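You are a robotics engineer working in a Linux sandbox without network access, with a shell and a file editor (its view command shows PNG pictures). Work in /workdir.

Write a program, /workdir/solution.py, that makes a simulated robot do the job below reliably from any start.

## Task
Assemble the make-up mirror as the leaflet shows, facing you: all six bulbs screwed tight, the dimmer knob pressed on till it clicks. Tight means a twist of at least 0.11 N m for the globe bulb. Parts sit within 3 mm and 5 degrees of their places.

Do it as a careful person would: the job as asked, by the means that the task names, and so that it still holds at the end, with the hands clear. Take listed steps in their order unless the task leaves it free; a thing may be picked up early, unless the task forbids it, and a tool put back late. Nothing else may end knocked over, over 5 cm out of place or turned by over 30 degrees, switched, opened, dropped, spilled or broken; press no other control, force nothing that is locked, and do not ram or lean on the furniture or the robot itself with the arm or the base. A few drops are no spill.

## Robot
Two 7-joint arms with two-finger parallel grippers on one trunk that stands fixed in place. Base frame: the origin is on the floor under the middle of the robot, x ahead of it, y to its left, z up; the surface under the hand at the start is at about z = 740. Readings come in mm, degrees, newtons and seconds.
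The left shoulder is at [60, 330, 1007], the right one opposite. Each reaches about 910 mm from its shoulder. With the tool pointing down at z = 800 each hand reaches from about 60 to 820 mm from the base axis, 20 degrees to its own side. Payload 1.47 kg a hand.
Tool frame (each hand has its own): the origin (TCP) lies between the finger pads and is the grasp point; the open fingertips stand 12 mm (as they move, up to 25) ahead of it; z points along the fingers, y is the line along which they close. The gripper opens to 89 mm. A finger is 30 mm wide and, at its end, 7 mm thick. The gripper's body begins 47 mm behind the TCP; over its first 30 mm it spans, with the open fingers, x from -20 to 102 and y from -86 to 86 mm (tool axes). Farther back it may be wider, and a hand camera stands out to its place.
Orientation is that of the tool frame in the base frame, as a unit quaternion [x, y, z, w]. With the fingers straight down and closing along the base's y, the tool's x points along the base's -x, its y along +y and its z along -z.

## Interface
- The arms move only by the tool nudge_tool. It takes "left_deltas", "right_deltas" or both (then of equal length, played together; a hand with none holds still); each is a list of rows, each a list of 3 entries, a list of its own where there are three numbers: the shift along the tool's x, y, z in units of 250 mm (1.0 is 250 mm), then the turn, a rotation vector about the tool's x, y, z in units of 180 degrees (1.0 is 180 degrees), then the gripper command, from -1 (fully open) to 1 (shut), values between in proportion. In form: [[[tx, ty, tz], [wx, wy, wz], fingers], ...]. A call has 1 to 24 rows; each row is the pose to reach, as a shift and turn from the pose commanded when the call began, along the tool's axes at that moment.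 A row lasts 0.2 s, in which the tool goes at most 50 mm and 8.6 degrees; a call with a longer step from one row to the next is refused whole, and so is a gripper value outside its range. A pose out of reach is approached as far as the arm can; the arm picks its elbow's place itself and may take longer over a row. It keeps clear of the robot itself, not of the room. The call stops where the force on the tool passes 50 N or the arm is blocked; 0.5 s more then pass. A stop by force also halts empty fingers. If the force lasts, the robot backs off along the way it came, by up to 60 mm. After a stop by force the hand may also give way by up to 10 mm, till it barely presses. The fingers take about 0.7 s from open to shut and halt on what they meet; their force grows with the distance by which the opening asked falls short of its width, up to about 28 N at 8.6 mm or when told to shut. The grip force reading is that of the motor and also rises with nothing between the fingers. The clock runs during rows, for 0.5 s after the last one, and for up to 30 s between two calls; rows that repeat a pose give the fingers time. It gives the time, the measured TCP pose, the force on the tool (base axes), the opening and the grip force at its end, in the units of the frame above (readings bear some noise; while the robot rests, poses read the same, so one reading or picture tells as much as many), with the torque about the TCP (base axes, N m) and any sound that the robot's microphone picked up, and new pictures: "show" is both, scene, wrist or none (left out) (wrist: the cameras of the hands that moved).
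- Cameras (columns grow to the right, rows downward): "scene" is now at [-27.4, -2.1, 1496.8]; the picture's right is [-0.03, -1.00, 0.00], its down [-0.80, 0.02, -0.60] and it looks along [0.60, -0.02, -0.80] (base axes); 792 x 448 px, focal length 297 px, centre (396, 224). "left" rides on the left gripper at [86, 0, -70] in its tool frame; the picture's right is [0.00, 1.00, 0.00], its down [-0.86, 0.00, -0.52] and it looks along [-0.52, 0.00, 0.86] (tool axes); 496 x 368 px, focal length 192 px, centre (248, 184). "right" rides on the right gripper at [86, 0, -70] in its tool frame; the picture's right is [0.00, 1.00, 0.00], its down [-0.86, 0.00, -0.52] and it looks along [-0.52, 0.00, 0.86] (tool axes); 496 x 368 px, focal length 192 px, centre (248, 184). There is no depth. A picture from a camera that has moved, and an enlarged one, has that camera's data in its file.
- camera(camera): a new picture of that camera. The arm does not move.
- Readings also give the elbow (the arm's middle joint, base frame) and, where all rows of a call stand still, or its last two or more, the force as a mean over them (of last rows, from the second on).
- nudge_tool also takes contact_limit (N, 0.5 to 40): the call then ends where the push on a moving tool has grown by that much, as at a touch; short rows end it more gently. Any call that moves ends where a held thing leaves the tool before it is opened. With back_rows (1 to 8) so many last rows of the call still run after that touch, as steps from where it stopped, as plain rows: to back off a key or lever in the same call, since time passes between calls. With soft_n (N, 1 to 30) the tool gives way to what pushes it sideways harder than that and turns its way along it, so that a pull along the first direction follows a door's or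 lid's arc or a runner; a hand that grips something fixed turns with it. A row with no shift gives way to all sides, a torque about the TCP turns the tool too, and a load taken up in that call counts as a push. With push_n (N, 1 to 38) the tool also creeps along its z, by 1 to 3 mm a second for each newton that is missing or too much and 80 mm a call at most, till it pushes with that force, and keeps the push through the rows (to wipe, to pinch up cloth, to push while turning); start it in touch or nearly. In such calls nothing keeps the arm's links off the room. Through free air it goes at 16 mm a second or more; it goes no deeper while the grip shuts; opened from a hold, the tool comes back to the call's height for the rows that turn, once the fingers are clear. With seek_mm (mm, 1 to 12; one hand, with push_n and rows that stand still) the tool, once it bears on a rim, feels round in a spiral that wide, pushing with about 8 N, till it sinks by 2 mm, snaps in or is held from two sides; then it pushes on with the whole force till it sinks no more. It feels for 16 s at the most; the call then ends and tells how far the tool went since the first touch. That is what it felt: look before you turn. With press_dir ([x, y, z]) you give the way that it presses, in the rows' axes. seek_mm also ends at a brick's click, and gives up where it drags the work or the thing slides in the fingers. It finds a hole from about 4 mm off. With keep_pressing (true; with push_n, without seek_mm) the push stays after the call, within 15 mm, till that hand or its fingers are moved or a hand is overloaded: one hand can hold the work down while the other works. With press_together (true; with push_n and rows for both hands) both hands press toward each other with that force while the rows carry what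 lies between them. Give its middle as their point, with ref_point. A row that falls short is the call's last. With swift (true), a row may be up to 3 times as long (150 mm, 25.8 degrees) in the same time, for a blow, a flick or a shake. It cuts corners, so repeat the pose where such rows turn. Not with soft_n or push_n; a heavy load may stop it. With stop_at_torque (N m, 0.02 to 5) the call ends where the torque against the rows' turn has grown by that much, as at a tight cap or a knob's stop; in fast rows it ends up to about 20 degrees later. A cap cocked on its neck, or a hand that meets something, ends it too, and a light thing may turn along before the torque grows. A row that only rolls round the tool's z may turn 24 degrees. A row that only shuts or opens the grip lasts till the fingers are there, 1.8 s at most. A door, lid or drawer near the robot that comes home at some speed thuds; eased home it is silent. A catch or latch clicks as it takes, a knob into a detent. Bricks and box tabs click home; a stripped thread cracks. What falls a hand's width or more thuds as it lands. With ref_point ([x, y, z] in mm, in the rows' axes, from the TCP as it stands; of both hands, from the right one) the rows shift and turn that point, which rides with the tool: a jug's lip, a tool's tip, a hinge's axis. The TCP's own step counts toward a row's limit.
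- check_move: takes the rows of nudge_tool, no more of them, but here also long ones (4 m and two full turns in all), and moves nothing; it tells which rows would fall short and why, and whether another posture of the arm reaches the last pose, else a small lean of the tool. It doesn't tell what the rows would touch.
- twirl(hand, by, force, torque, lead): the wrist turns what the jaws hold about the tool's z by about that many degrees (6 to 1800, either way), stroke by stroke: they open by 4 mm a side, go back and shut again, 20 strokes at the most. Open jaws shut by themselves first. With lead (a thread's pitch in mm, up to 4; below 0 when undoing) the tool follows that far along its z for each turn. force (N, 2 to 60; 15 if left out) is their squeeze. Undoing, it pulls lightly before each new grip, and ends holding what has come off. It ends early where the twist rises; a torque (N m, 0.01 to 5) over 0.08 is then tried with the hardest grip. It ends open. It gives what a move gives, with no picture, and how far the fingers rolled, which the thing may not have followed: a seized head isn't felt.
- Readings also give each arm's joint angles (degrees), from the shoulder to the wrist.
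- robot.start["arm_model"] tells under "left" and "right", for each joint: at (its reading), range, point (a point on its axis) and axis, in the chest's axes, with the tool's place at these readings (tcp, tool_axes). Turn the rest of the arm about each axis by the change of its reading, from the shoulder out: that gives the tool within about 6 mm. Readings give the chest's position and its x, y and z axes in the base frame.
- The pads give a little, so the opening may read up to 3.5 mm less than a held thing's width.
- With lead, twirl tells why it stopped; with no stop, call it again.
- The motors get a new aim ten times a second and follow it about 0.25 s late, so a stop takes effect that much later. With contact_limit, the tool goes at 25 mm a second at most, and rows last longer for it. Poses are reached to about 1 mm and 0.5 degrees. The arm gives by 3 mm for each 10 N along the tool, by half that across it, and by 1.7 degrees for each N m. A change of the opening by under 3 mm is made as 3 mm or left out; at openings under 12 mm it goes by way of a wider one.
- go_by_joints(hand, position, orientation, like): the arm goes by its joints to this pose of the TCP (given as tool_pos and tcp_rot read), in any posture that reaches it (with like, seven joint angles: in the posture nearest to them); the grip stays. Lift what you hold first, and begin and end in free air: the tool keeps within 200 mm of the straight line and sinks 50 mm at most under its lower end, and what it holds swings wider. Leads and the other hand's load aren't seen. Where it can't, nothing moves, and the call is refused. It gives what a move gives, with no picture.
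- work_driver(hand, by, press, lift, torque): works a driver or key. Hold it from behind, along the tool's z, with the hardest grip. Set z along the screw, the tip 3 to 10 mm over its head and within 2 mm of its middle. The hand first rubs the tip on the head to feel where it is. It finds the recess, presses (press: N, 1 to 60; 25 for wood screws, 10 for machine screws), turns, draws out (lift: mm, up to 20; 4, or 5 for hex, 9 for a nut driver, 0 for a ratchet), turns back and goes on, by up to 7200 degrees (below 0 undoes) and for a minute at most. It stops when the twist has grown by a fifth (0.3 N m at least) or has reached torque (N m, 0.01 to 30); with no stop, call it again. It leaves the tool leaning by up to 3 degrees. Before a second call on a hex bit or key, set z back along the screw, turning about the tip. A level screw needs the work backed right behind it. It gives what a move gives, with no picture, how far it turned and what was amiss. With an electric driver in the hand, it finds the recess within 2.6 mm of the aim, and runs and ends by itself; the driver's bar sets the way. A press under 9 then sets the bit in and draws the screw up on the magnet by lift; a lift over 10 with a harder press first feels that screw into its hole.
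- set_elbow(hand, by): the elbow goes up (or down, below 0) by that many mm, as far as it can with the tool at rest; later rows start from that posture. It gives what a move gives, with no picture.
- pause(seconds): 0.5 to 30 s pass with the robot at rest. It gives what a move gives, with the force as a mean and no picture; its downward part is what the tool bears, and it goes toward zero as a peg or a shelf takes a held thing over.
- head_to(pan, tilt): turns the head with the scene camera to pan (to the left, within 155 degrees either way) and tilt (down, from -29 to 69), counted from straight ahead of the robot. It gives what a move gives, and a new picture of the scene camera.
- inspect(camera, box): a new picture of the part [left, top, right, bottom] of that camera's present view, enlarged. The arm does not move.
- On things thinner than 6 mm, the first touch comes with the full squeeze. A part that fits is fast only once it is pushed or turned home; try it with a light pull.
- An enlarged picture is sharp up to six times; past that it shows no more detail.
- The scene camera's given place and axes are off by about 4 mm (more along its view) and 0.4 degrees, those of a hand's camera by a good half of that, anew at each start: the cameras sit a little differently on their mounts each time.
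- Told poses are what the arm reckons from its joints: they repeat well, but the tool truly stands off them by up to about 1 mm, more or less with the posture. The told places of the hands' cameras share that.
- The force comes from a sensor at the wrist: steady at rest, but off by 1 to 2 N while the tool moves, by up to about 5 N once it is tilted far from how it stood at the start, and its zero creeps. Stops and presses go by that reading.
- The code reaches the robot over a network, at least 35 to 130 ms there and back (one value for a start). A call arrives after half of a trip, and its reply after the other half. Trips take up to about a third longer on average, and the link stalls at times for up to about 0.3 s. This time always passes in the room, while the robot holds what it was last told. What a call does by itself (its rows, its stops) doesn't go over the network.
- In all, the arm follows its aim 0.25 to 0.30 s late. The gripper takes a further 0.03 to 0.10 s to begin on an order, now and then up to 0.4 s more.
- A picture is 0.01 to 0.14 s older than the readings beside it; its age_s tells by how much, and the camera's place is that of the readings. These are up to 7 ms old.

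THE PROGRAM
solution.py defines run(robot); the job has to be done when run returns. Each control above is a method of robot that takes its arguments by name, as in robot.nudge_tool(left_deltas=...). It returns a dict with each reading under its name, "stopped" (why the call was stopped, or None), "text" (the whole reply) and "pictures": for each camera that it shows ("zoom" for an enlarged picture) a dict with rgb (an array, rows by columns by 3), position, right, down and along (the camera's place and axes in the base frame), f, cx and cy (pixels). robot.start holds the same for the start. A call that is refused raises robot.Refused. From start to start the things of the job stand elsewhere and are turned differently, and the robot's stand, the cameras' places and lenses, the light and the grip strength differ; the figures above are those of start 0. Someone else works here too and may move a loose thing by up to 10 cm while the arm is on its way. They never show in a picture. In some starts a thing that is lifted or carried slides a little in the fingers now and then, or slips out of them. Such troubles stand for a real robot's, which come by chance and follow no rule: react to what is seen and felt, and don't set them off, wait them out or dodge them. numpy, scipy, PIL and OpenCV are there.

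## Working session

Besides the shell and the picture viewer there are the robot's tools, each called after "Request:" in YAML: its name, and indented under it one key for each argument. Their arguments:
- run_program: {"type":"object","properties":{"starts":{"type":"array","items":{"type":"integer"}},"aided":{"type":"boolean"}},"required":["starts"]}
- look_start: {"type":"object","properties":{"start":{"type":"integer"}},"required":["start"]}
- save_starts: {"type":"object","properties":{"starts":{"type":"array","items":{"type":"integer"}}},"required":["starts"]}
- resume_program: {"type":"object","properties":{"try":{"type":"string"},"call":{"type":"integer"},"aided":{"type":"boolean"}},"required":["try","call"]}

Start 0 reads:
t: 0.0
left_tool_pos: [488.0, 300.6, 1010.1]
left_tcp_rot: [-0.001, 1.0, 0.0, 0.001]
left_contact_force: [0.0, 0.0, 0.0]
left_torque: [0.0, 0.0, 0.0]
left_opening: 88.8
left_gripper_force: 0.1
left_joint angles: [76.4, -23.5, -63.0, 118.9, -21.8, 73.4, -157.9]
left_elbow: [83.0, 433.1, 1284.8]
right_tool_pos: [444.5, -128.5, 1033.1]
right_tcp_rot: [0.0, 1.0, 0.0, 0.0]
right_contact_force: [0.0, 0.0, 0.0]
right_torque: [0.0, 0.0, 0.0]
right_opening: 88.8
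right_gripper_force: 0.0
right_joint angles: [54.8, -9.6, -25.2, 115.4, -4.2, 73.4, -148.8]
right_elbow: [76.9, -344.9, 1304.2]
chest position: [0.0, 0.0, 1006.8]
chest axes: [[1.0, 0.0, 0.0], [0.0, 1.0, 0.0], [0.0, 0.0, 1.0]]
head pan, tilt: [-1.6, 53.3]
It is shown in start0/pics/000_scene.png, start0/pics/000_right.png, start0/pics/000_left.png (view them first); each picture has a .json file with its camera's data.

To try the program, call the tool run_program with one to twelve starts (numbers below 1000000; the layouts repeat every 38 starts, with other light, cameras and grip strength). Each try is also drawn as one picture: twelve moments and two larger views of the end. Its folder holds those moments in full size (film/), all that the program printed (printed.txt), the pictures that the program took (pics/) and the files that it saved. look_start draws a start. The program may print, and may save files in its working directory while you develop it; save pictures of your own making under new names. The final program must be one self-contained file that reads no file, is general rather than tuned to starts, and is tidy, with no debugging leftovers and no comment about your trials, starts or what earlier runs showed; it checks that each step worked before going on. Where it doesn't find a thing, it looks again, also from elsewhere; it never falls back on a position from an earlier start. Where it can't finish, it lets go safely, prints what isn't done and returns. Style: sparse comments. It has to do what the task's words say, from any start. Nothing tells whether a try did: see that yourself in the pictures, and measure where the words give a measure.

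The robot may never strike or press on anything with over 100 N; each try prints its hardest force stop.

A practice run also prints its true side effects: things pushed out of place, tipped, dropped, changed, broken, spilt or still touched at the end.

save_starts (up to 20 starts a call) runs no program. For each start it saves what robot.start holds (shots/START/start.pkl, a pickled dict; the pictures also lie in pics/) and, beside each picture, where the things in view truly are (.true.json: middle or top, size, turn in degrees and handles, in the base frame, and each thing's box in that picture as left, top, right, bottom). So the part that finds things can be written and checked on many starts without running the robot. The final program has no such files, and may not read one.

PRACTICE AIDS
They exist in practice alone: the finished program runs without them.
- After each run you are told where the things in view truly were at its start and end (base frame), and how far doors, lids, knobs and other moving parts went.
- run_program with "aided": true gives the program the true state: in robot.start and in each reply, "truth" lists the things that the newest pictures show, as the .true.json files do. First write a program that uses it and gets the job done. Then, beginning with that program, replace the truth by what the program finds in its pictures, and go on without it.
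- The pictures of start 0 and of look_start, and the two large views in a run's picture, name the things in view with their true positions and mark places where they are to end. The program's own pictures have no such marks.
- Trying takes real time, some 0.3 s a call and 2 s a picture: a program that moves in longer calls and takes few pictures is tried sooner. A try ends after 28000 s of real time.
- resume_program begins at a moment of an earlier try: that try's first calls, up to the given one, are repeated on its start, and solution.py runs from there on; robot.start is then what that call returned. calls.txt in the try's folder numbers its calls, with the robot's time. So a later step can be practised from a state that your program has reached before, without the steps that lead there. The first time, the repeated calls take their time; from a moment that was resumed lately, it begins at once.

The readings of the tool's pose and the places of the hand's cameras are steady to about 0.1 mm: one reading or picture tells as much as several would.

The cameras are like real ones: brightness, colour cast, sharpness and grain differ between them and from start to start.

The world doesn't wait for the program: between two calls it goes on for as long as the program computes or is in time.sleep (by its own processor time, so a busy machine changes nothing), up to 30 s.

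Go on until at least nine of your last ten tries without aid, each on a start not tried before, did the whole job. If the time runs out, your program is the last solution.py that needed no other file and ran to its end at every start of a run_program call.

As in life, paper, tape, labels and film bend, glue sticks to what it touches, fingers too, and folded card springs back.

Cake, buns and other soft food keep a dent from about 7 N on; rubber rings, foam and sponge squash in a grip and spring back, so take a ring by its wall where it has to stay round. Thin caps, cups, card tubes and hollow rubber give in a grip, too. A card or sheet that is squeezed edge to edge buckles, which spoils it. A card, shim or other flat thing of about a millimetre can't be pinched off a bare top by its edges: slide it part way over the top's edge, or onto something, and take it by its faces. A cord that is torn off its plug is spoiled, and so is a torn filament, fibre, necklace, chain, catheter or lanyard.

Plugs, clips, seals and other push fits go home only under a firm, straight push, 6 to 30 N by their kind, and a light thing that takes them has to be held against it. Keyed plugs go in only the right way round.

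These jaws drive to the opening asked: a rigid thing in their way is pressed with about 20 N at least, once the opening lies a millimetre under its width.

```bash
cd /workdir; ls -laR . | head -50; for f in start0/pics/*.json; do echo $f; cat $f; echo; done; nproc; free -g; python3 --version
```

```text
.:
total 16
drwxr-xr-x  4 agent agent 4096 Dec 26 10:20 .
drwxr-xr-x 22 root  root  4096 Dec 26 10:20 ..
drwxr-xr-x  2 agent agent 4096 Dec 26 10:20 pics
drwxr-xr-x  3 agent agent 4096 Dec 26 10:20 start0

./pics:
total 8
drwxr-xr-x 2 agent agent 4096 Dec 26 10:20 .
drwxr-xr-x 4 agent agent 4096 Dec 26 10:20 ..

./start0:
total 12
drwxr-xr-x 3 agent agent 4096 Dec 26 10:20 .
drwxr-xr-x 4 agent agent 4096 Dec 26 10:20 ..
drwxr-xr-x 2 agent agent 4096 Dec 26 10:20 pics

./start0/pics:
total 1100
drwxr-xr-x 2 agent agent   4096 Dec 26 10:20 .
drwxr-xr-x 3 agent agent   4096 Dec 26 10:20 ..
-rw-r--r-- 1 agent agent    193 Jan  1  1970 000_left.json
-rw-r--r-- 1 agent agent 298002 Jan  1  1970 000_left.png
-rw-r--r-- 1 agent agent    192 Jan  1  1970 000_right.json
-rw-r--r-- 1 agent agent 255088 Jan  1  1970 000_right.png
-rw-r--r-- 1 agent agent    195 Jan  1  1970 000_scene.json
-rw-r--r-- 1 agent agent 548420 Jan  1  1970 000_scene.png
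start0/pics/000_left.json
{"position": [401.4, 300.9, 1080.9], "right": [-0.0011, 1.0, 0.0002], "down": [0.8558, 0.0009, 0.5174], "along": [0.5174, 0.0007, -0.8558], "f": 191.9, "cx": 248.0, "cy": 184.0, "age_s": 0.121}
start0/pics/000_right.json
{"position": [357.8, -128.3, 1103.2], "right": [-0.0, 1.0, 0.0005], "down": [0.8563, -0.0003, 0.5164], "along": [0.5164, 0.0004, -0.8563], "f": 191.9, "cx": 248.0, "cy": 184.0, "age_s": 0.101}
start0/pics/000_scene.json
{"position": [-27.4, -2.1, 1496.8], "right": [-0.028, -0.9996, 0.0], "down": [-0.8011, 0.0224, -0.5981], "along": [0.5978, -0.0167, -0.8014], "f": 296.9, "cx": 396.0, "cy": 224.0, "age_s": 0.114}
2
               total        used        free      shared  buff/cache   available
Mem:               3           0           3           0           0           3
Swap:              0           0           0
Python 3.13.15
```

View /workdir/start0/pics/000_scene.png

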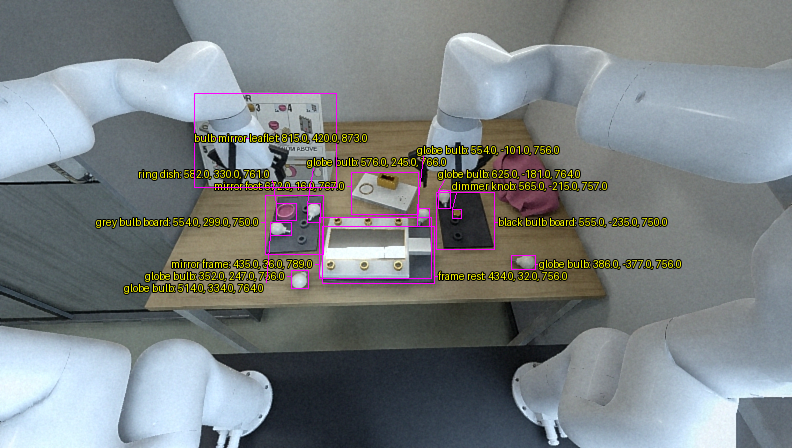

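View /workdir/start0/pics/000_right.png

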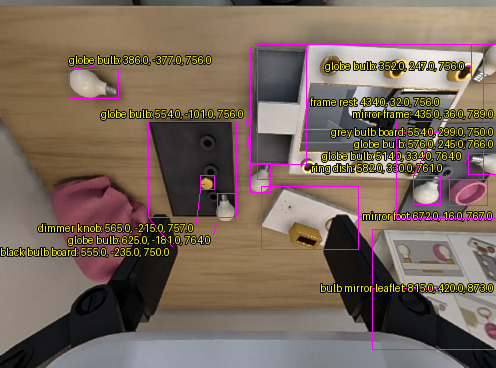

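View /workdir/start0/pics/000_left.png

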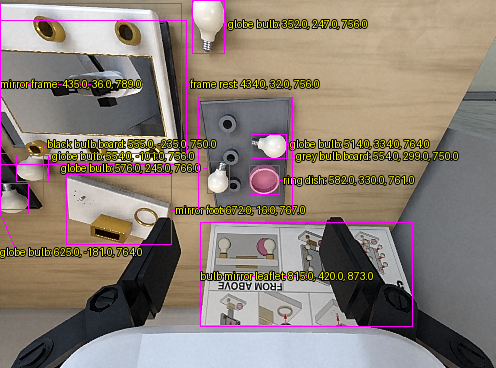

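Request:
save_starts:
  starts: [0,1,2,3,4,5,6,7,8,9,10,11,12,13,14,15,16,17,18,19]

```text
shots/0: start.pkl, pics/000_scene.true.json, pics/000_right.true.json, pics/000_left.true.json
shots/1: start.pkl, pics/000_scene.true.json, pics/000_right.true.json, pics/000_left.true.json
shots/2: start.pkl, pics/000_scene.true.json, pics/000_right.true.json, pics/000_left.true.json
shots/3: start.pkl, pics/000_scene.true.json, pics/000_right.true.json, pics/000_left.true.json
shots/4: start.pkl, pics/000_scene.true.json, pics/000_right.true.json, pics/000_left.true.json
shots/5: start.pkl, pics/000_scene.true.json, pics/000_right.true.json, pics/000_left.true.json
shots/6: start.pkl, pics/000_scene.true.json, pics/000_right.true.json, pics/000_left.true.json
shots/7: start.pkl, pics/000_scene.true.json, pics/000_right.true.json, pics/000_left.true.json
shots/8: start.pkl, pics/000_scene.true.json, pics/000_right.true.json, pics/000_left.true.json
shots/9: start.pkl, pics/000_scene.true.json, pics/000_right.true.json, pics/000_left.true.json
shots/10: start.pkl, pics/000_scene.true.json, pics/000_right.true.json, pics/000_left.true.json
shots/11: start.pkl, pics/000_scene.true.json, pics/000_right.true.json, pics/000_left.true.json
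shots/12: start.pkl, pics/000_scene.true.json, pics/000_right.true.json, pics/000_left.true.json
shots/13: start.pkl, pics/000_scene.true.json, pics/000_right.true.json, pics/000_left.true.json
shots/14: start.pkl, pics/000_scene.true.json, pics/000_right.true.json, pics/000_left.true.json
shots/15: start.pkl, pics/000_scene.true.json, pics/000_right.true.json, pics/000_left.true.json
shots/16: start.pkl, pics/000_scene.true.json, pics/000_right.true.json, pics/000_left.true.json
shots/17: start.pkl, pics/000_scene.true.json, pics/000_right.true.json, pics/000_left.true.json
shots/18: start.pkl, pics/000_scene.true.json, pics/000_right.true.json, pics/000_left.true.json
shots/19: start.pkl, pics/000_scene.true.json, pics/000_right.true.json, pics/000_left.true.json
```

Request:
look_start:
  start: 1

```text
t: 0.0
left_tool_pos: [444.6, 128.7, 1037.8]
left_tcp_rot: [0.0, 1.0, 0.0, 0.0]
left_contact_force: [0.0, 0.0, 0.0]
left_torque: [0.0, 0.0, 0.0]
left_opening: 88.8
left_gripper_force: 0.1
left_joint angles: [52.4, -9.5, -22.8, 114.7, -3.8, 74.1, -149.1]
left_elbow: [76.1, 343.0, 1304.0]
right_tool_pos: [426.0, -180.1, 1062.1]
right_tcp_rot: [0.0, 1.0, 0.0, 0.001]
right_contact_force: [0.0, 0.0, 0.0]
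right_torque: [0.0, 0.0, 0.0]
right_opening: 88.8
right_gripper_force: 0.0
right_joint angles: [83.1, -27.4, -48.5, 117.3, -20.4, 82.2, -139.2]
right_elbow: [86.9, -438.0, 1282.9]
chest position: [-0.0, 0.1, 1006.9]
chest axes: [[1.0, 0.0004, 0.0], [-0.0004, 1.0, 0.0], [0.0, 0.0, 1.0]]
head pan, tilt: [-3.7, 54.4]
pictures: runs/002_start1/pics/000_scene.png, runs/002_start1/pics/000_right.png, runs/002_start1/pics/000_left.png
```

```bash
cd /workdir; ls -R shots/0; cat shots/0/pics/000_scene.true.json; echo; python3 -c "
import pickle
s=pickle.load(open('shots/0/start.pkl','rb'))
for k,v in s.items():
    if k!='pictures': print(k, v)
print({k:{a:(b.shape if hasattr(b,'shape') else b) for a,b in v.items()} for k,v in s['pictures'].items()})
"; pip list 2>/dev/null
```

```text
shots/0:
pics
start.pkl

shots/0/pics:
000_left.json
000_left.png
000_left.true.json
000_right.json
000_right.png
000_right.true.json
000_scene.json
000_scene.png
000_scene.true.json
{"time_s": 0.0, "things": [{"name": "mirror foot", "centre": [672.0, 16.0, 767.0], "size": [200.0, 115.0, 54.0], "yaw": -113.0, "tilt": 0, "foot_top_z": [740.0, 794.0], "box": [351, 172, 418, 214]}, {"name": "mirror frame", "centre": [435.0, 36.0, 789.0], "size": [196.0, 302.0, 34.0], "yaw": -2.0, "tilt": 0, "foot_top_z": [772.0, 806.0], "box": [319, 217, 431, 278]}, {"name": "ring dish", "centre": [582.0, 330.0, 761.0], "size": [56.0, 56.0, 26.0], "yaw": -88.0, "tilt": 0, "foot_top_z": [748.0, 774.0], "box": [276, 203, 296, 220]}, {"name": "dimmer knob", "centre": [565.0, -215.0, 757.0], "size": [26.0, 26.0, 18.0], "yaw": -179.0, "tilt": 0, "foot_top_z": [748.0, 766.0], "box": [452, 209, 461, 218]}, {"name": "globe bulb", "centre": [352.0, 247.0, 756.0], "size": [40.0, 40.0, 60.0], "yaw": 23.0, "tilt": 69, "foot_top_z":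 [723.0, 790.0], "box": [291, 270, 308, 288]}, {"name": "globe bulb", "centre": [514.0, 334.0, 764.0], "size": [40.0, 40.0, 60.0], "yaw": -65.0, "tilt": 69, "foot_top_z": [731.0, 796.0], "box": [270, 222, 291, 235]}, {"name": "globe bulb", "centre": [576.0, 245.0, 766.0], "size": [40.0, 40.0, 60.0], "yaw": 118.0, "tilt": 79, "foot_top_z": [737.0, 794.0], "box": [307, 203, 320, 222]}, {"name": "globe bulb", "centre": [625.0, -181.0, 764.0], "size": [40.0, 40.0, 60.0], "yaw": 157.0, "tilt": 69, "foot_top_z": [731.0, 796.0], "box": [438, 190, 450, 208]}, {"name": "globe bulb", "centre": [554.0, -101.0, 756.0], "size": [40.0, 40.0, 60.0], "yaw": 68.0, "tilt": 69, "foot_top_z": [723.0, 788.0], "box": [417, 208, 429, 226]}, {"name": "globe bulb", "centre": [386.0, -377.0, 756.0], "size": [40.0, 40.0, 60.0], "yaw": 124.0, "tilt": 69, "foot_top_z": [720.0, 792.0], "box": [511, 255, 535, 269]}, {"name": "grey bulb board", "centre": [554.0, 299.0, 750.0], "size": [150.0, 220.0, 21.0], "yaw": -88.0, "tilt": 0, "foot_top_z": [740.0, 761.0], "box": [265, 195, 323, 254]}, {"name": "black bulb board", "centre": [555.0, -235.0, 750.0], "size": [150.0, 220.0, 21.0], "yaw": -90.0, "tilt": 0, "foot_top_z": [740.0, 761.0], "box": [436, 192, 494, 249]}, {"name": "frame rest", "centre": [434.0, 32.0, 756.0], "size": [310.0, 190.0, 32.0], "yaw": -92.0, "tilt": 0, "foot_top_z": [740.0, 772.0], "box": [322, 226, 434, 283]}, {"name": "bulb mirror leaflet", "centre": [815.0, 420.0, 873.0], "size": [420.0, 193.0, 265.0], "yaw": -92.0, "tilt": 0, "foot_top_z": [740.0, 1005.0], "box": [194, 93, 336, 187]}]}
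stopped None
text t: 0.0
left_tool_pos: [488.0, 300.6, 1010.1]
left_tcp_rot: [-0.001, 1.0, 0.0, 0.001]
left_contact_force: [0.0, 0.0, 0.0]
left_torque: [0.0, 0.0, 0.0]
left_opening: 88.8
left_gripper_force: 0.1
left_joint angles: [76.4, -23.5, -63.0, 118.9, -21.8, 73.4, -157.9]
left_elbow: [83.0, 433.1, 1284.8]
right_tool_pos: [444.5, -128.5, 1033.1]
right_tcp_rot: [0.0, 1.0, 0.0, 0.0]
right_contact_force: [0.0, 0.0, 0.0]
right_torque: [0.0, 0.0, 0.0]
right_opening: 88.8
right_gripper_force: 0.0
right_joint angles: [54.8, -9.6, -25.2, 115.4, -4.2, 73.4, -148.8]
right_elbow: [76.9, -344.9, 1304.2]
chest position: [0.0, 0.0, 1006.8]
chest axes: [[1.0, 0.0, 0.0], [0.0, 1.0, 0.0], [0.0, 0.0, 1.0]]
head pan, tilt: [-1.6, 53.3]
t 0.0
left_tool_pos [488.0, 300.6, 1010.1]
left_tcp_rot [-0.001, 1.0, 0.0, 0.001]
left_contact_force [0.0, 0.0, 0.0]
left_torque [0.0, 0.0, 0.0]
left_opening 88.8
left_gripper_force 0.1
left_joint angles [76.4, -23.5, -63.0, 118.9, -21.8, 73.4, -157.9]
left_elbow [83.0, 433.1, 1284.8]
right_tool_pos [444.5, -128.5, 1033.1]
right_tcp_rot [0.0, 1.0, 0.0, 0.0]
right_contact_force [0.0, 0.0, 0.0]
right_torque [0.0, 0.0, 0.0]
right_opening 88.8
right_gripper_force 0.0
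right_joint angles [54.8, -9.6, -25.2, 115.4, -4.2, 73.4, -148.8]
right_elbow [76.9, -344.9, 1304.2]
chest position [0.0, 0.0, 1006.8]
chest axes [[1.0, 0.0, 0.0], [0.0, 1.0, 0.0], [0.0, 0.0, 1.0]]
head pan, tilt [-1.6, 53.3]
arm_model {'left': {'at': [76.45, -23.5, -62.98, 118.92, -21.75, 73.39, -157.92], 'range': [[-175.0, 175.0], [-116.0, 118.0], [-175.0, 175.0], [-3.0, 181.0], [-175.0, 175.0], [-95.0, 178.0], [-175.0, 175.0]], 'point': [[60.0, 330.0, 0.0], [60.0, 330.0, 0.0], [32.6, 443.6, 268.7], [83.2, 433.3, 278.2], [417.4, 329.2, 249.6], [417.4, 329.2, 249.6], [487.9, 300.7, 152.7]], 'axis': [[0.0, 0.0, -1.0], [0.9722, 0.2344, 0.0], [0.0934, -0.3876, -0.9171], [0.2502, 0.9007, -0.3552], [-0.8887, 0.3592, 0.285], [0.3748, 0.9271, 0.0], [-0.0009, 0.0003, 1.0]], 'slides': [False, False, False, False, False, False, False], 'tcp': [488.1, 300.6, 2.9], 'tool_axes': [[-1.0, -0.0013, -0.0009], [-0.0013, 1.0, -0.0003], [0.0009, -0.0003, -1.0]]}, 'right': {'at': [54.82, -9.64, -25.16, 115.4, -4.24, 73.39, -148.81], 'range': [[-175.0, 175.0], [-116.0, 118.0], [-175.0, 175.0], [-3.0, 181.0], [-175.0, 175.0], [-95.0, 178.0], [-175.0, 175.0]], 'point': [[60.0, -330.0, 0.0], [60.0, -330.0, 0.0], [31.7, -370.1, 288.9], [77.0, -344.7, 296.8], [379.6, -168.2, 272.9], [379.6, -168.2, 272.9], [444.6, -128.8, 175.9]], 'axis': [[0.0, 0.0, 1.0], [-0.8174, 0.5761, 0.0], [-0.0965, -0.1369, 0.9859], [-0.4983, 0.8641, 0.0712], [0.8197, 0.4963, -0.286], [-0.5178, 0.8555, 0.0004], [-0.0004, 0.0002, -1.0]], 'slides': [False, False, False, False, False, False, False], 'tcp': [444.5, -128.8, 26.1], 'tool_axes': [[-1.0, 0.0001, 0.0004], [0.0001, 1.0, 0.0002], [-0.0004, 0.0002, -1.0]]}}
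{'scene': {'position': (3,), 'right': (3,), 'down': (3,), 'along': (3,), 'f': 296.9, 'cx': 396.0, 'cy': 224.0, 'age_s': 0.114, 'rgb': (448, 792, 3)}, 'right': {'position': (3,), 'right': (3,), 'down': (3,), 'along': (3,), 'f': 191.9, 'cx': 248.0, 'cy': 184.0, 'age_s': 0.101, 'rgb': (368, 496, 3)}, 'left': {'position': (3,), 'right': (3,), 'down': (3,), 'along': (3,), 'f': 191.9, 'cx': 248.0, 'cy': 184.0, 'age_s': 0.121, 'rgb': (368, 496, 3)}}
```

View /workdir/runs/002_start1/pics/000_scene.png

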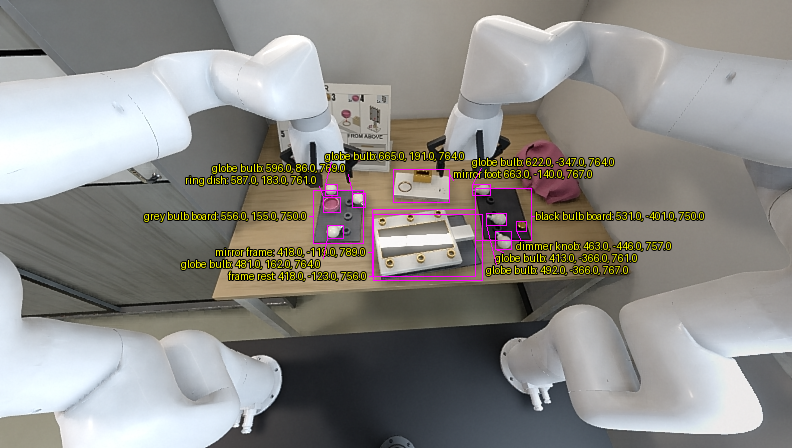

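```bash
cd /workdir; cat > tab.py <<'E'
import json,sys,glob,pickle
for s in sorted(int(p.split('/')[1]) for p in glob.glob('shots/*')):
    T={}
    L=[]
    for c in ['scene','left','right']:
        for t in json.load(open(f'shots/{s}/pics/000_{c}.true.json'))['things']:
            if not any(t['name']==u['name'] and t['centre']==u['centre'] for u in L): L.append(t)
    st=pickle.load(open(f'shots/{s}/start.pkl','rb'))
    print('==',s, st['left_tool_pos'], st['right_tool_pos'], st['chest position'], st['head pan, tilt'])
    for t in L: print('   ',t['name'],t['centre'],t['size'],t['yaw'],t['tilt'],t['foot_top_z'][0])
E
python3 tab.py | head -150
cat > solution.py <<'E'
import numpy as np
from PIL import Image
from scipy.spatial.transform import Rotation as R
def run(robot):
    s=robot.start
    r=robot.go_by_joints(hand='left',position=[300,500,1100],orientation=[0,1,0,0])
    print(r['text'])
    r=robot.go_by_joints(hand='right',position=[300,-500,1100],orientation=[0,1,0,0])
    print(r['text'])
    r=robot.camera(camera='scene')
    r=robot.inspect(camera='scene',box=[190,85,345,195])
    print(r['text'])
    print({k:(v if k!='rgb' else v.shape) for k,v in r['pictures']['zoom'].items()})
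    r=robot.inspect(camera='scene',box=[190,85,270,145])
    r=robot.inspect(camera='scene',box=[260,85,345,145])
    r=robot.inspect(camera='scene',box=[190,135,270,195])
    r=robot.inspect(camera='scene',box=[260,135,345,195])
    r=robot.inspect(camera='scene',box=[310,160,442,235])
    r=robot.inspect(camera='scene',box=[310,210,442,290])
    r=robot.inspect(camera='scene',box=[240,180,372,300])
    r=robot.inspect(camera='scene',box=[410,180,542,280])
E
```

```text
== 0 [488.0, 300.6, 1010.1] [444.5, -128.5, 1033.1] [0.0, 0.0, 1006.8] [-1.6, 53.3]
    mirror foot [672.0, 16.0, 767.0] [200.0, 115.0, 54.0] -113.0 0 740.0
    mirror frame [435.0, 36.0, 789.0] [196.0, 302.0, 34.0] -2.0 0 772.0
    ring dish [582.0, 330.0, 761.0] [56.0, 56.0, 26.0] -88.0 0 748.0
    dimmer knob [565.0, -215.0, 757.0] [26.0, 26.0, 18.0] -179.0 0 748.0
    globe bulb [352.0, 247.0, 756.0] [40.0, 40.0, 60.0] 23.0 69 723.0
    globe bulb [514.0, 334.0, 764.0] [40.0, 40.0, 60.0] -65.0 69 731.0
    globe bulb [576.0, 245.0, 766.0] [40.0, 40.0, 60.0] 118.0 79 737.0
    globe bulb [625.0, -181.0, 764.0] [40.0, 40.0, 60.0] 157.0 69 731.0
    globe bulb [554.0, -101.0, 756.0] [40.0, 40.0, 60.0] 68.0 69 723.0
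    globe bulb [386.0, -377.0, 756.0] [40.0, 40.0, 60.0] 124.0 69 720.0
    grey bulb board [554.0, 299.0, 750.0] [150.0, 220.0, 21.0] -88.0 0 740.0
    black bulb board [555.0, -235.0, 750.0] [150.0, 220.0, 21.0] -90.0 0 740.0
    frame rest [434.0, 32.0, 756.0] [310.0, 190.0, 32.0] -92.0 0 740.0
    bulb mirror leaflet [815.0, 420.0, 873.0] [420.0, 193.0, 265.0] -92.0 0 740.0
== 1 [444.6, 128.7, 1037.8] [426.0, -180.1, 1062.1] [-0.0, 0.1, 1006.9] [-3.7, 54.4]
    mirror foot [663.0, -140.0, 767.0] [200.0, 115.0, 54.0] -100.0 0 740.0
    mirror frame [418.0, -119.0, 789.0] [196.0, 302.0, 34.0] 6.0 0 772.0
    ring dish [587.0, 183.0, 761.0] [56.0, 56.0, 26.0] -92.0 0 748.0
    dimmer knob [463.0, -446.0, 757.0] [26.0, 26.0, 18.0] -100.0 0 748.0
    globe bulb [481.0, 162.0, 764.0] [40.0, 40.0, 60.0] 23.0 70 727.0
    globe bulb [596.0, 86.0, 769.0] [40.0, 40.0, 60.0] 93.0 93 745.0
    globe bulb [665.0, 191.0, 764.0] [40.0, 40.0, 60.0] -71.0 68 729.0
    globe bulb [413.0, -366.0, 761.0] [40.0, 40.0, 60.0] 119.0 92 734.0
    globe bulb [492.0, -366.0, 767.0] [40.0, 40.0, 60.0] 146.0 88 743.0
    globe bulb [622.0, -347.0, 764.0] [40.0, 40.0, 60.0] 70.0 70 736.0
    grey bulb board [556.0, 155.0, 750.0] [150.0, 220.0, 21.0] -92.0 0 740.0
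    frame rest [418.0, -123.0, 756.0] [310.0, 190.0, 32.0] -84.0 0 740.0
    black bulb board [531.0, -401.0, 750.0] [150.0, 220.0, 21.0] -95.0 0 740.0
== 2 [380.9, 262.3, 1080.6] [457.7, -63.2, 1006.0] [-0.2, -0.1, 1007.1] [2.4, 54.7]
    mirror foot [641.0, -9.0, 767.0] [200.0, 115.0, 54.0] 14.0 0 740.0
    mirror frame [368.0, 46.0, 789.0] [196.0, 302.0, 34.0] 5.0 0 772.0
    ring dish [535.0, 335.0, 761.0] [56.0, 56.0, 26.0] -90.0 0 748.0
    dimmer knob [538.0, -272.0, 757.0] [26.0, 26.0, 18.0] -145.0 0 748.0
    globe bulb [465.0, 342.0, 764.0] [40.0, 40.0, 60.0] 78.0 69 731.0
    globe bulb [559.0, 470.0, 759.0] [40.0, 40.0, 60.0] -52.0 88 733.0
    globe bulb [583.0, 318.0, 764.0] [40.0, 40.0, 60.0] 148.0 69 731.0
    globe bulb [434.0, -280.0, 765.0] [40.0, 40.0, 60.0] -130.0 74 738.0
    globe bulb [492.0, -192.0, 778.0] [40.0, 40.0, 60.0] -88.0 0 748.0
    globe bulb [587.0, -205.0, 764.0] [40.0, 40.0, 60.0] 102.0 69 735.0
    frame rest [369.0, 42.0, 756.0] [310.0, 190.0, 32.0] -85.0 0 740.0
    black bulb board [508.0, -221.0, 750.0] [150.0, 220.0, 21.0] -88.0 0 740.0
    grey bulb board [505.0, 305.0, 750.0] [150.0, 220.0, 21.0] -90.0 0 740.0
== 3 [451.0, 102.1, 986.6] [359.0, -156.4, 1085.2] [-0.1, 0.0, 1007.1] [-2.0, 55.7]
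    mirror foot [629.0, -211.0, 767.0] [200.0, 115.0, 54.0] -16.0 0 740.0
    mirror frame [385.0, -102.0, 789.0] [196.0, 302.0, 34.0] -2.0 0 772.0
    ring dish [535.0, 185.0, 761.0] [56.0, 56.0, 26.0] -90.0 0 748.0
    dimmer knob [574.0, -406.0, 757.0] [26.0, 26.0, 18.0] 44.0 0 748.0
    globe bulb [430.0, 125.0, 778.0] [40.0, 40.0, 60.0] -90.0 0 748.0
    globe bulb [446.0, 207.0, 764.0] [40.0, 40.0, 60.0] 32.0 69 735.0
    globe bulb [499.0, 30.0, 756.0] [40.0, 40.0, 60.0] -8.0 69 720.0
    globe bulb [420.0, -338.0, 764.0] [40.0, 40.0, 60.0] -51.0 69 728.0
    globe bulb [542.0, -319.0, 768.0] [40.0, 40.0, 60.0] 87.0 89 745.0
    globe bulb [337.0, -334.0, 756.0] [40.0, 40.0, 60.0] 49.0 69 723.0
    grey bulb board [505.0, 155.0, 750.0] [150.0, 220.0, 21.0] -90.0 0 740.0
    frame rest [385.0, -106.0, 756.0] [310.0, 190.0, 32.0] -92.0 0 740.0
    bulb mirror leaflet [828.0, 185.0, 873.0] [420.0, 193.0, 265.0] -75.0 0 740.0
    black bulb board [506.0, -386.0, 750.0] [150.0, 220.0, 21.0] -84.0 0 740.0
== 4 [412.4, 290.8, 1020.2] [439.1, -145.1, 987.3] [-0.1, 0.0, 1007.1] [-1.8, 52.3]
    mirror foot [700.0, -37.0, 767.0] [200.0, 115.0, 54.0] -88.0 0 740.0
    mirror frame [495.0, 39.0, 789.0] [196.0, 302.0, 34.0] 0.0 0 772.0
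    ring dish [561.0, 352.0, 761.0] [56.0, 56.0, 26.0] -58.0 0 748.0
    dimmer knob [491.0, -307.0, 757.0] [26.0, 26.0, 18.0] -144.0 0 748.0
    globe bulb [403.0, 212.0, 756.0] [40.0, 40.0, 60.0] 54.0 69 722.0
    globe bulb [756.0, 205.0, 756.0] [40.0, 40.0, 60.0] 25.0 69 721.0
    globe bulb [656.0, 373.0, 764.0] [40.0, 40.0, 60.0] 32.0 70 735.0
    globe bulb [550.0, -183.0, 769.0] [40.0, 40.0, 60.0] -127.0 89 747.0
    globe bulb [567.0, -278.0, 764.0] [40.0, 40.0, 60.0] 83.0 69 735.0
    globe bulb [664.0, -267.0, 764.0] [40.0, 40.0, 60.0] 84.0 69 735.0
    black bulb board [582.0, -248.0, 750.0] [150.0, 220.0, 21.0] -88.0 0 740.0
    frame rest [495.0, 35.0, 756.0] [310.0, 190.0, 32.0] -90.0 0 740.0
    grey bulb board [605.0, 305.0, 750.0] [150.0, 220.0, 21.0] -90.0 0 740.0
== 5 [452.0, 354.5, 1003.2] [449.1, -113.1, 1052.4] [0.0, -0.0, 1007.1] [-2.7, 56.1]
    mirror foot [654.0, 23.0, 767.0] [200.0, 115.0, 54.0] -7.0 0 740.0
    mirror frame [406.0, 29.0, 789.0] [196.0, 302.0, 34.0] 8.0 0 772.0
    ring dish [535.0, 335.0, 761.0] [56.0, 56.0, 26.0] -90.0 0 748.0
    dimmer knob [527.0, -222.0, 757.0] [26.0, 26.0, 18.0] -96.0 0 748.0
    globe bulb [403.0, 335.0, 764.0] [40.0, 40.0, 60.0] -156.0 71 732.0
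    globe bulb [311.0, 297.0, 756.0] [40.0, 40.0, 60.0] 18.0 69 725.0
    globe bulb [547.0, 244.0, 765.0] [40.0, 40.0, 60.0] -11.0 72 736.0
    globe bulb [427.0, -308.0, 764.0] [40.0, 40.0, 60.0] -114.0 70 732.0
    globe bulb [575.0, -306.0, 764.0] [40.0, 40.0, 60.0] -170.0 70 727.0
    globe bulb [587.0, -162.0, 764.0] [40.0, 40.0, 60.0] 74.0 68 734.0
    grey bulb board [505.0, 305.0, 750.0] [150.0, 220.0, 21.0] -90.0 0 740.0
    black bulb board [505.0, -235.0, 750.0] [150.0, 220.0, 21.0] -90.0 0 740.0
    frame rest [406.0, 25.0, 756.0] [310.0, 190.0, 32.0] -82.0 0 740.0
    bulb mirror leaflet [791.0, 406.0, 873.0] [420.0, 193.0, 265.0] -82.0 0 740.0
== 6 [478.6, 419.9, 984.6] [459.1, -63.2, 1042.3] [-0.0, -0.1, 1007.1] [6.8, 56.8]
    mirror foot [575.0, 88.0, 767.0] [200.0, 115.0, 54.0] 145.0 0 740.0
    mirror frame [339.0, 95.0, 789.0] [196.0, 302.0, 34.0] -3.0 0 772.0
    ring dish [382.0, 394.0, 761.0] [56.0, 56.0, 26.0] 175.0 0 748.0
    dimmer knob [439.0, -187.0, 757.0] [26.0, 26.0, 18.0] 27.0 0 748.0
    globe bulb [531.0, 313.0, 768.0] [40.0, 40.0, 60.0] 58.0 90 740.0
    globe bulb [414.0, 299.0, 764.0] [40.0, 40.0, 60.0] -169.0 69 731.0
    globe bulb [513.0, 360.0, 764.0] [40.0, 40.0, 60.0] -76.0 69 734.0
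    globe bulb [510.0, -264.0, 764.0] [40.0, 40.0, 60.0] -56.0 69 734.0
    globe bulb [418.0, -221.0, 764.0] [40.0, 40.0, 60.0] 60.0 69 729.0
    globe bulb [524.0, -183.0, 764.0] [40.0, 40.0, 60.0] -5.0 69 729.0
    grey bulb board [455.0, 355.0, 750.0] [150.0, 220.0, 21.0] -90.0 0 740.0
    bulb mirror leaflet [710.0, 449.0, 873.0] [420.0, 193.0, 265.0] -88.0 0 740.0
    black bulb board [445.0, -188.0, 750.0] [150.0, 220.0, 21.0] -93.0 0 740.0
    frame rest [338.0, 91.0, 756.0] [310.0, 190.0, 32.0] -93.0 0 740.0
== 7 [406.5, 220.3, 1082.3] [385.4, -70.6, 1079.2] [-0.1, -0.0, 1007.0] [2.5, 54.3]
    mirror foot [643.0, -3.0, 767.0] [200.0, 115.0, 54.0] -106.0 0 740.0
    mirror frame [428.0, 37.0, 789.0] [196.0, 302.0, 34.0] 0.0 0 772.0
    ring dish [557.0, 328.0, 761.0] [56.0, 56.0, 26.0] 112.0 0 748.0
    dimmer knob [492.0, -282.0, 757.0] [26.0, 26.0, 18.0] -154.0 0 748.0
    globe bulb [466.0, 347.0, 764.0] [40.0, 40.0, 60.0] 68.0 69 731.0
    globe bulb [354.0, 216.0, 756.0] [40.0, 40.0, 60.0] 55.0 69 719.0
    globe bulb [628.0, 248.0, 764.0] [40.0, 40.0, 60.0] 52.0 69 731.0
    globe bulb [425.0, -259.0, 761.0] [40.0, 40.0, 60.0] -176.0 93 739.0
    globe bulb [630.0, -266.0, 764.0] [40.0, 40.0, 60.0] -42.0 69 731.0
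    globe bulb [546.0, -271.0, 764.0] [40.0, 40.0, 60.0] -129.0 69 731.0
    frame rest [428.0, 33.0, 756.0] [310.0, 190.0, 32.0] -90.0 0 740.0
    grey bulb board [555.0, 306.0, 750.0] [150.0, 220.0, 21.0] -94.0 0 740.0
    black bulb board [543.0, -227.0, 750.0] [150.0, 220.0, 21.0] -86.0 0 740.0
== 8 [378.2, 267.4, 1089.1] [461.3, -39.0, 996.2] [0.0, 0.1, 1007.1] [6.7, 56.5]
    mirror foot [610.0, 44.0, 767.0] [200.0, 115.0, 54.0] -113.0 0 740.0
    mirror frame [354.0, 75.0, 789.0] [196.0, 302.0, 34.0] 1.0 0 772.0
    ring dish [457.0, 414.0, 761.0] [56.0, 56.0, 26.0] -154.0 0 748.0
    dimmer knob [570.0, -258.0, 757.0] [26.0, 26.0, 18.0] -102.0 0 748.0
    globe bulb [411.0, 341.0, 778.0] [40.0, 40.0, 60.0] -97.0 0 748.0
    globe bulb [631.0, 281.0, 756.0] [40.0, 40.0, 60.0] -137.0 69 719.0
    globe bulb [525.0, 284.0, 764.0] [40.0, 40.0, 60.0] -14.0 69 728.0
    globe bulb [423.0, -177.0, 767.0] [40.0, 40.0, 60.0] -71.0 88 744.0
    globe bulb [507.0, -210.0, 764.0] [40.0, 40.0, 60.0] -108.0 69 731.0
    globe bulb [464.0, -305.0, 756.0] [40.0, 40.0, 60.0] -102.0 70 719.0
    frame rest [354.0, 71.0, 756.0] [310.0, 190.0, 32.0] -89.0 0 740.0
    black bulb board [505.0, -193.0, 750.0] [150.0, 220.0, 21.0] -97.0 0 740.0
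    grey bulb board [490.0, 361.0, 750.0] [150.0, 220.0, 21.0] -97.0 0 740.0
== 9 [365.3, 140.0, 1087.2] [419.9, -194.5, 1056.6] [-0.0, 0.1, 1007.0] [-0.4, 53.1]
    mirror foot [684.0, -149.0, 767.0] [200.0, 115.0, 54.0] -88.0 0 740.0
    mirror frame [462.0, -114.0, 789.0] [196.0, 302.0, 34.0] 7.0 0 772.0
    ring dish [585.0, 202.0, 761.0] [56.0, 56.0, 26.0] -96.0 0 748.0
    dimmer knob [639.0, -379.0, 757.0] [26.0, 26.0, 18.0] 1.0 0 748.0
    globe bulb [474.0, 154.0, 778.0] [40.0, 40.0, 60.0] -96.0 0 748.0
    globe bulb [476.0, 239.0, 765.0] [40.0, 40.0, 60.0] 162.0 73 737.0
    globe bulb [728.0, 224.0, 756.0] [40.0, 40.0, 60.0] -107.0 69 723.0
    globe bulb [524.0, -340.0, 764.0] [40.0, 40.0, 60.0] 55.0 70 727.0
    globe bulb [628.0, -455.0, 765.0] [40.0, 40.0, 60.0] -43.0 74 738.0
    globe bulb [482.0, -416.0, 764.0] [40.0, 40.0, 60.0] 73.0 69 732.0
    frame rest [462.0, -118.0, 756.0] [310.0, 190.0, 32.0] -83.0 0 740.0
    grey bulb board [551.0, 176.0, 750.0] [150.0, 220.0, 21.0] -96.0 0 740.0
    black bulb board [548.0, -396.0, 750.0] [150.0, 220.0, 21.0] -91.0 0 740.0
== 10 [420.0, 362.5, 1049.2] [389.5, -41.1, 1087.7] [-0.1, -0.0, 1006.9] [-0.3, 57.3]
    mirror foot [579.0, 28.0, 767.0] [200.0, 115.0, 54.0] -156.0 0 740.0
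    mirror frame [322.0, 39.0, 789.0] [196.0, 302.0, 34.0] 4.0 0 772.0
    ring dish [384.0, 381.0, 761.0] [56.0, 56.0, 26.0] -113.0 0 748.0
    dimmer knob [484.0, -201.0, 757.0] [26.0, 26.0, 18.0] -152.0 0 748.0
    globe bulb [472.0, 372.0, 764.0] [40.0, 40.0, 60.0] 107.0 69 735.0Traceback (most recent call last):
  File "/workdir/tab.py", line 10, in <module>
    for t in L: print('   ',t['name'],t['centre'],t['size'],t['yaw'],t['tilt'],t['foot_top_z'][0])
                                                  ~^^^^^^^^
KeyError: 'size'
```

Request:
run_program:
  starts: [0]
  aided: true

```text
start 0: the program ran to its end; ended at 9 s after 12 calls; force stops 0; side effects: pressed on wallx- with the arm or base; picture: runs/003_start0/film.png
truly, at the start (base frame, mm): mirror foot middle [672.0, 16.0, 767.0], turned -113.0 degrees; mirror frame middle [435.0, 36.0, 789.0], turned -2.0 degrees; ring dish middle [582.0, 330.0, 761.0], turned -88.0 degrees; dimmer knob middle [565.0, -215.0, 757.0], turned -179.0 degrees; globe bulb middle [352.0, 247.0, 756.0], turned 23.0 degrees; globe bulb middle [514.0, 334.0, 764.0], turned -65.0 degrees; globe bulb middle [576.0, 245.0, 766.0], turned 118.0 degrees; globe bulb middle [625.0, -181.0, 764.0], turned 157.0 degrees; globe bulb middle [554.0, -101.0, 756.0], turned 68.0 degrees; globe bulb middle [386.0, -377.0, 756.0], turned 124.0 degrees; grey bulb board middle [554.0, 299.0, 750.0], turned -88.0 degrees; black bulb board middle [555.0, -235.0, 750.0], turned -90.0 degrees; frame rest middle [434.0, 32.0, 756.0], turned -92.0 degrees; bulb mirror leaflet middle [815.0, 420.0, 873.0], turned -92.0 degrees
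truly, at the end (base frame, mm): mirror foot middle [672.0, 16.0, 767.0], turned -113.0 degrees; mirror frame middle [435.0, 36.0, 789.0], turned -2.0 degrees; ring dish middle [582.0, 330.0, 761.0], turned -88.0 degrees; dimmer knob middle [565.0, -215.0, 757.0], turned -179.0 degrees; globe bulb middle [352.0, 247.0, 756.0], turned 23.0 degrees; globe bulb middle [514.0, 334.0, 764.0], turned -65.0 degrees; globe bulb middle [576.0, 245.0, 766.0], turned 118.0 degrees; globe bulb middle [625.0, -181.0, 764.0], turned 157.0 degrees; globe bulb middle [554.0, -101.0, 756.0], turned 68.0 degrees; globe bulb middle [386.0, -377.0, 756.0], turned 124.0 degrees; black bulb board middle [555.0, -235.0, 750.0], turned -90.0 degrees
t: 2.5
left_tool_pos: [300.5, 499.9, 1099.9]
left_tcp_rot: [0.001, 1.0, 0.0, 0.001]
left_contact_force: [-0.2, 0.1, 0.2]
left_torque: [-0.02, -0.03, 0.0]
left_opening: 88.8
left_gripper_force: 0.1
left_joint angles: [54.4, -68.4, -40.2, 121.6, -41.2, 114.3, -162.9]
left_elbow: [-62.9, 559.0, 1151.8]
right_tool_pos: [444.5, -128.5, 1033.1]
right_tcp_rot: [0.0, 1.0, 0.0, 0.0]
right_contact_force: [-0.1, 0.2, 0.0]
right_torque: [-0.03, -0.01, 0.01]
right_opening: 88.8
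right_gripper_force: 0.0
right_joint angles: [54.8, -9.6, -25.2, 115.4, -4.2, 73.4, -148.8]
right_elbow: [76.9, -344.9, 1304.2]
chest position: [0.0, 0.0, 1006.8]
chest axes: [[1.0, 0.0, 0.0], [0.0, 1.0, 0.0], [0.0, 0.0, 1.0]]
head pan, tilt: [-1.6, 53.3]
t: 7.1
left_tool_pos: [300.9, 497.5, 1101.7]
left_tcp_rot: [0.004, 1.0, 0.002, 0.003]
left_contact_force: [-0.4, 0.0, 0.0]
left_torque: [0.01, -0.06, -0.01]
left_opening: 88.8
left_gripper_force: 0.1
left_joint angles: [54.5, -68.3, -39.8, 121.6, -41.1, 114.2, -162.9]
left_elbow: [-61.9, 559.0, 1153.0]
right_tool_pos: [365.2, -358.4, 1120.4]
right_tcp_rot: [-0.027, 0.999, -0.039, 0.014]
right_contact_force: [-0.1, 0.1, 0.3]
right_torque: [-0.02, 0.0, 0.0]
right_opening: 88.8
right_gripper_force: 0.1
right_joint angles: [51.2, -43.5, -31.6, 120.9, -26.1, 97.7, -159.6]
right_elbow: [-25.1, -478.9, 1250.1]
the right forearm leant on something, up to 242 N
chest position: [-0.1, -0.1, 1006.8]
chest axes: [[1.0, 0.0, 0.0001], [0.0, 1.0, 0.0], [-0.0001, 0.0, 1.0]]
head pan, tilt: [-1.6, 53.3]
hardest press of base, trunk or arm so far: 239 N
stops so far: 1
stopped (right hand): the arm was blocked; the commanded pose is now the measured one
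4.07 times; it has an f, cx and cy of its own
{'position': array([ -27.4,   -2.1, 1496.8]), 'right': array([-0.028 , -0.9996,  0.    ]), 'down': array([-0.8011,  0.0224, -0.5981]), 'along': array([ 0.5978, -0.0167, -0.8014]), 'f': 1209.2, 'cx': 919.3, 'cy': 566.1, 'age_s': 0.106, 'rgb': (448, 792, 3)}
```

View /workdir/runs/003_start0/film.png

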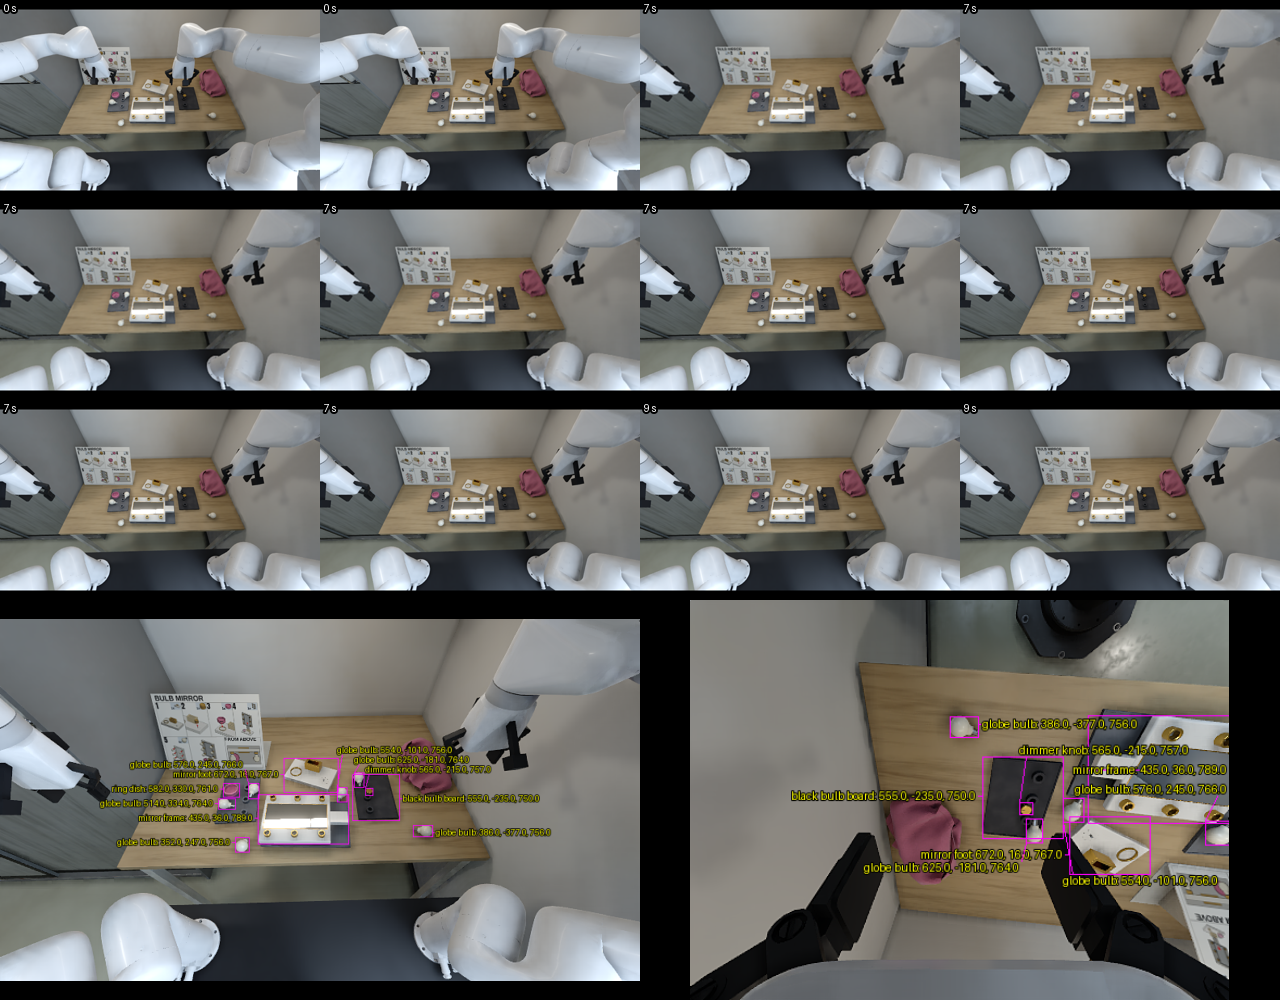

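```bash
cd /workdir; ls -R runs/003_start0; cat runs/003_start0/calls.txt
```

```text
runs/003_start0:
calls.txt
film
film.png
pics
printed.txt
solution.py

runs/003_start0/film:
00_0s.png
01_0s.png
02_7s.png
03_7s.png
04_7s.png
05_7s.png
06_7s.png
07_7s.png
08_7s.png
09_7s.png
10_9s.png
11_9s.png

runs/003_start0/pics:
000_left.json
000_left.png
000_right.json
000_right.png
000_scene.json
000_scene.png
004_scene.json
004_scene.png
005_zoom.json
005_zoom.png
006_zoom.json
006_zoom.png
007_zoom.json
007_zoom.png
008_zoom.json
008_zoom.png
009_zoom.json
009_zoom.png
010_zoom.json
010_zoom.png
011_zoom.json
011_zoom.png
012_zoom.json
012_zoom.png
013_zoom.json
013_zoom.png
1 2.5 s go_by_joints
2 7.1 s go_by_joints
3 7.3 s camera
4 7.4 s inspect
5 7.6 s inspect
6 7.7 s inspect
7 7.9 s inspect
8 8.0 s inspect
9 8.2 s inspect
10 8.3 s inspect
11 8.4 s inspect
12 8.6 s inspect
```

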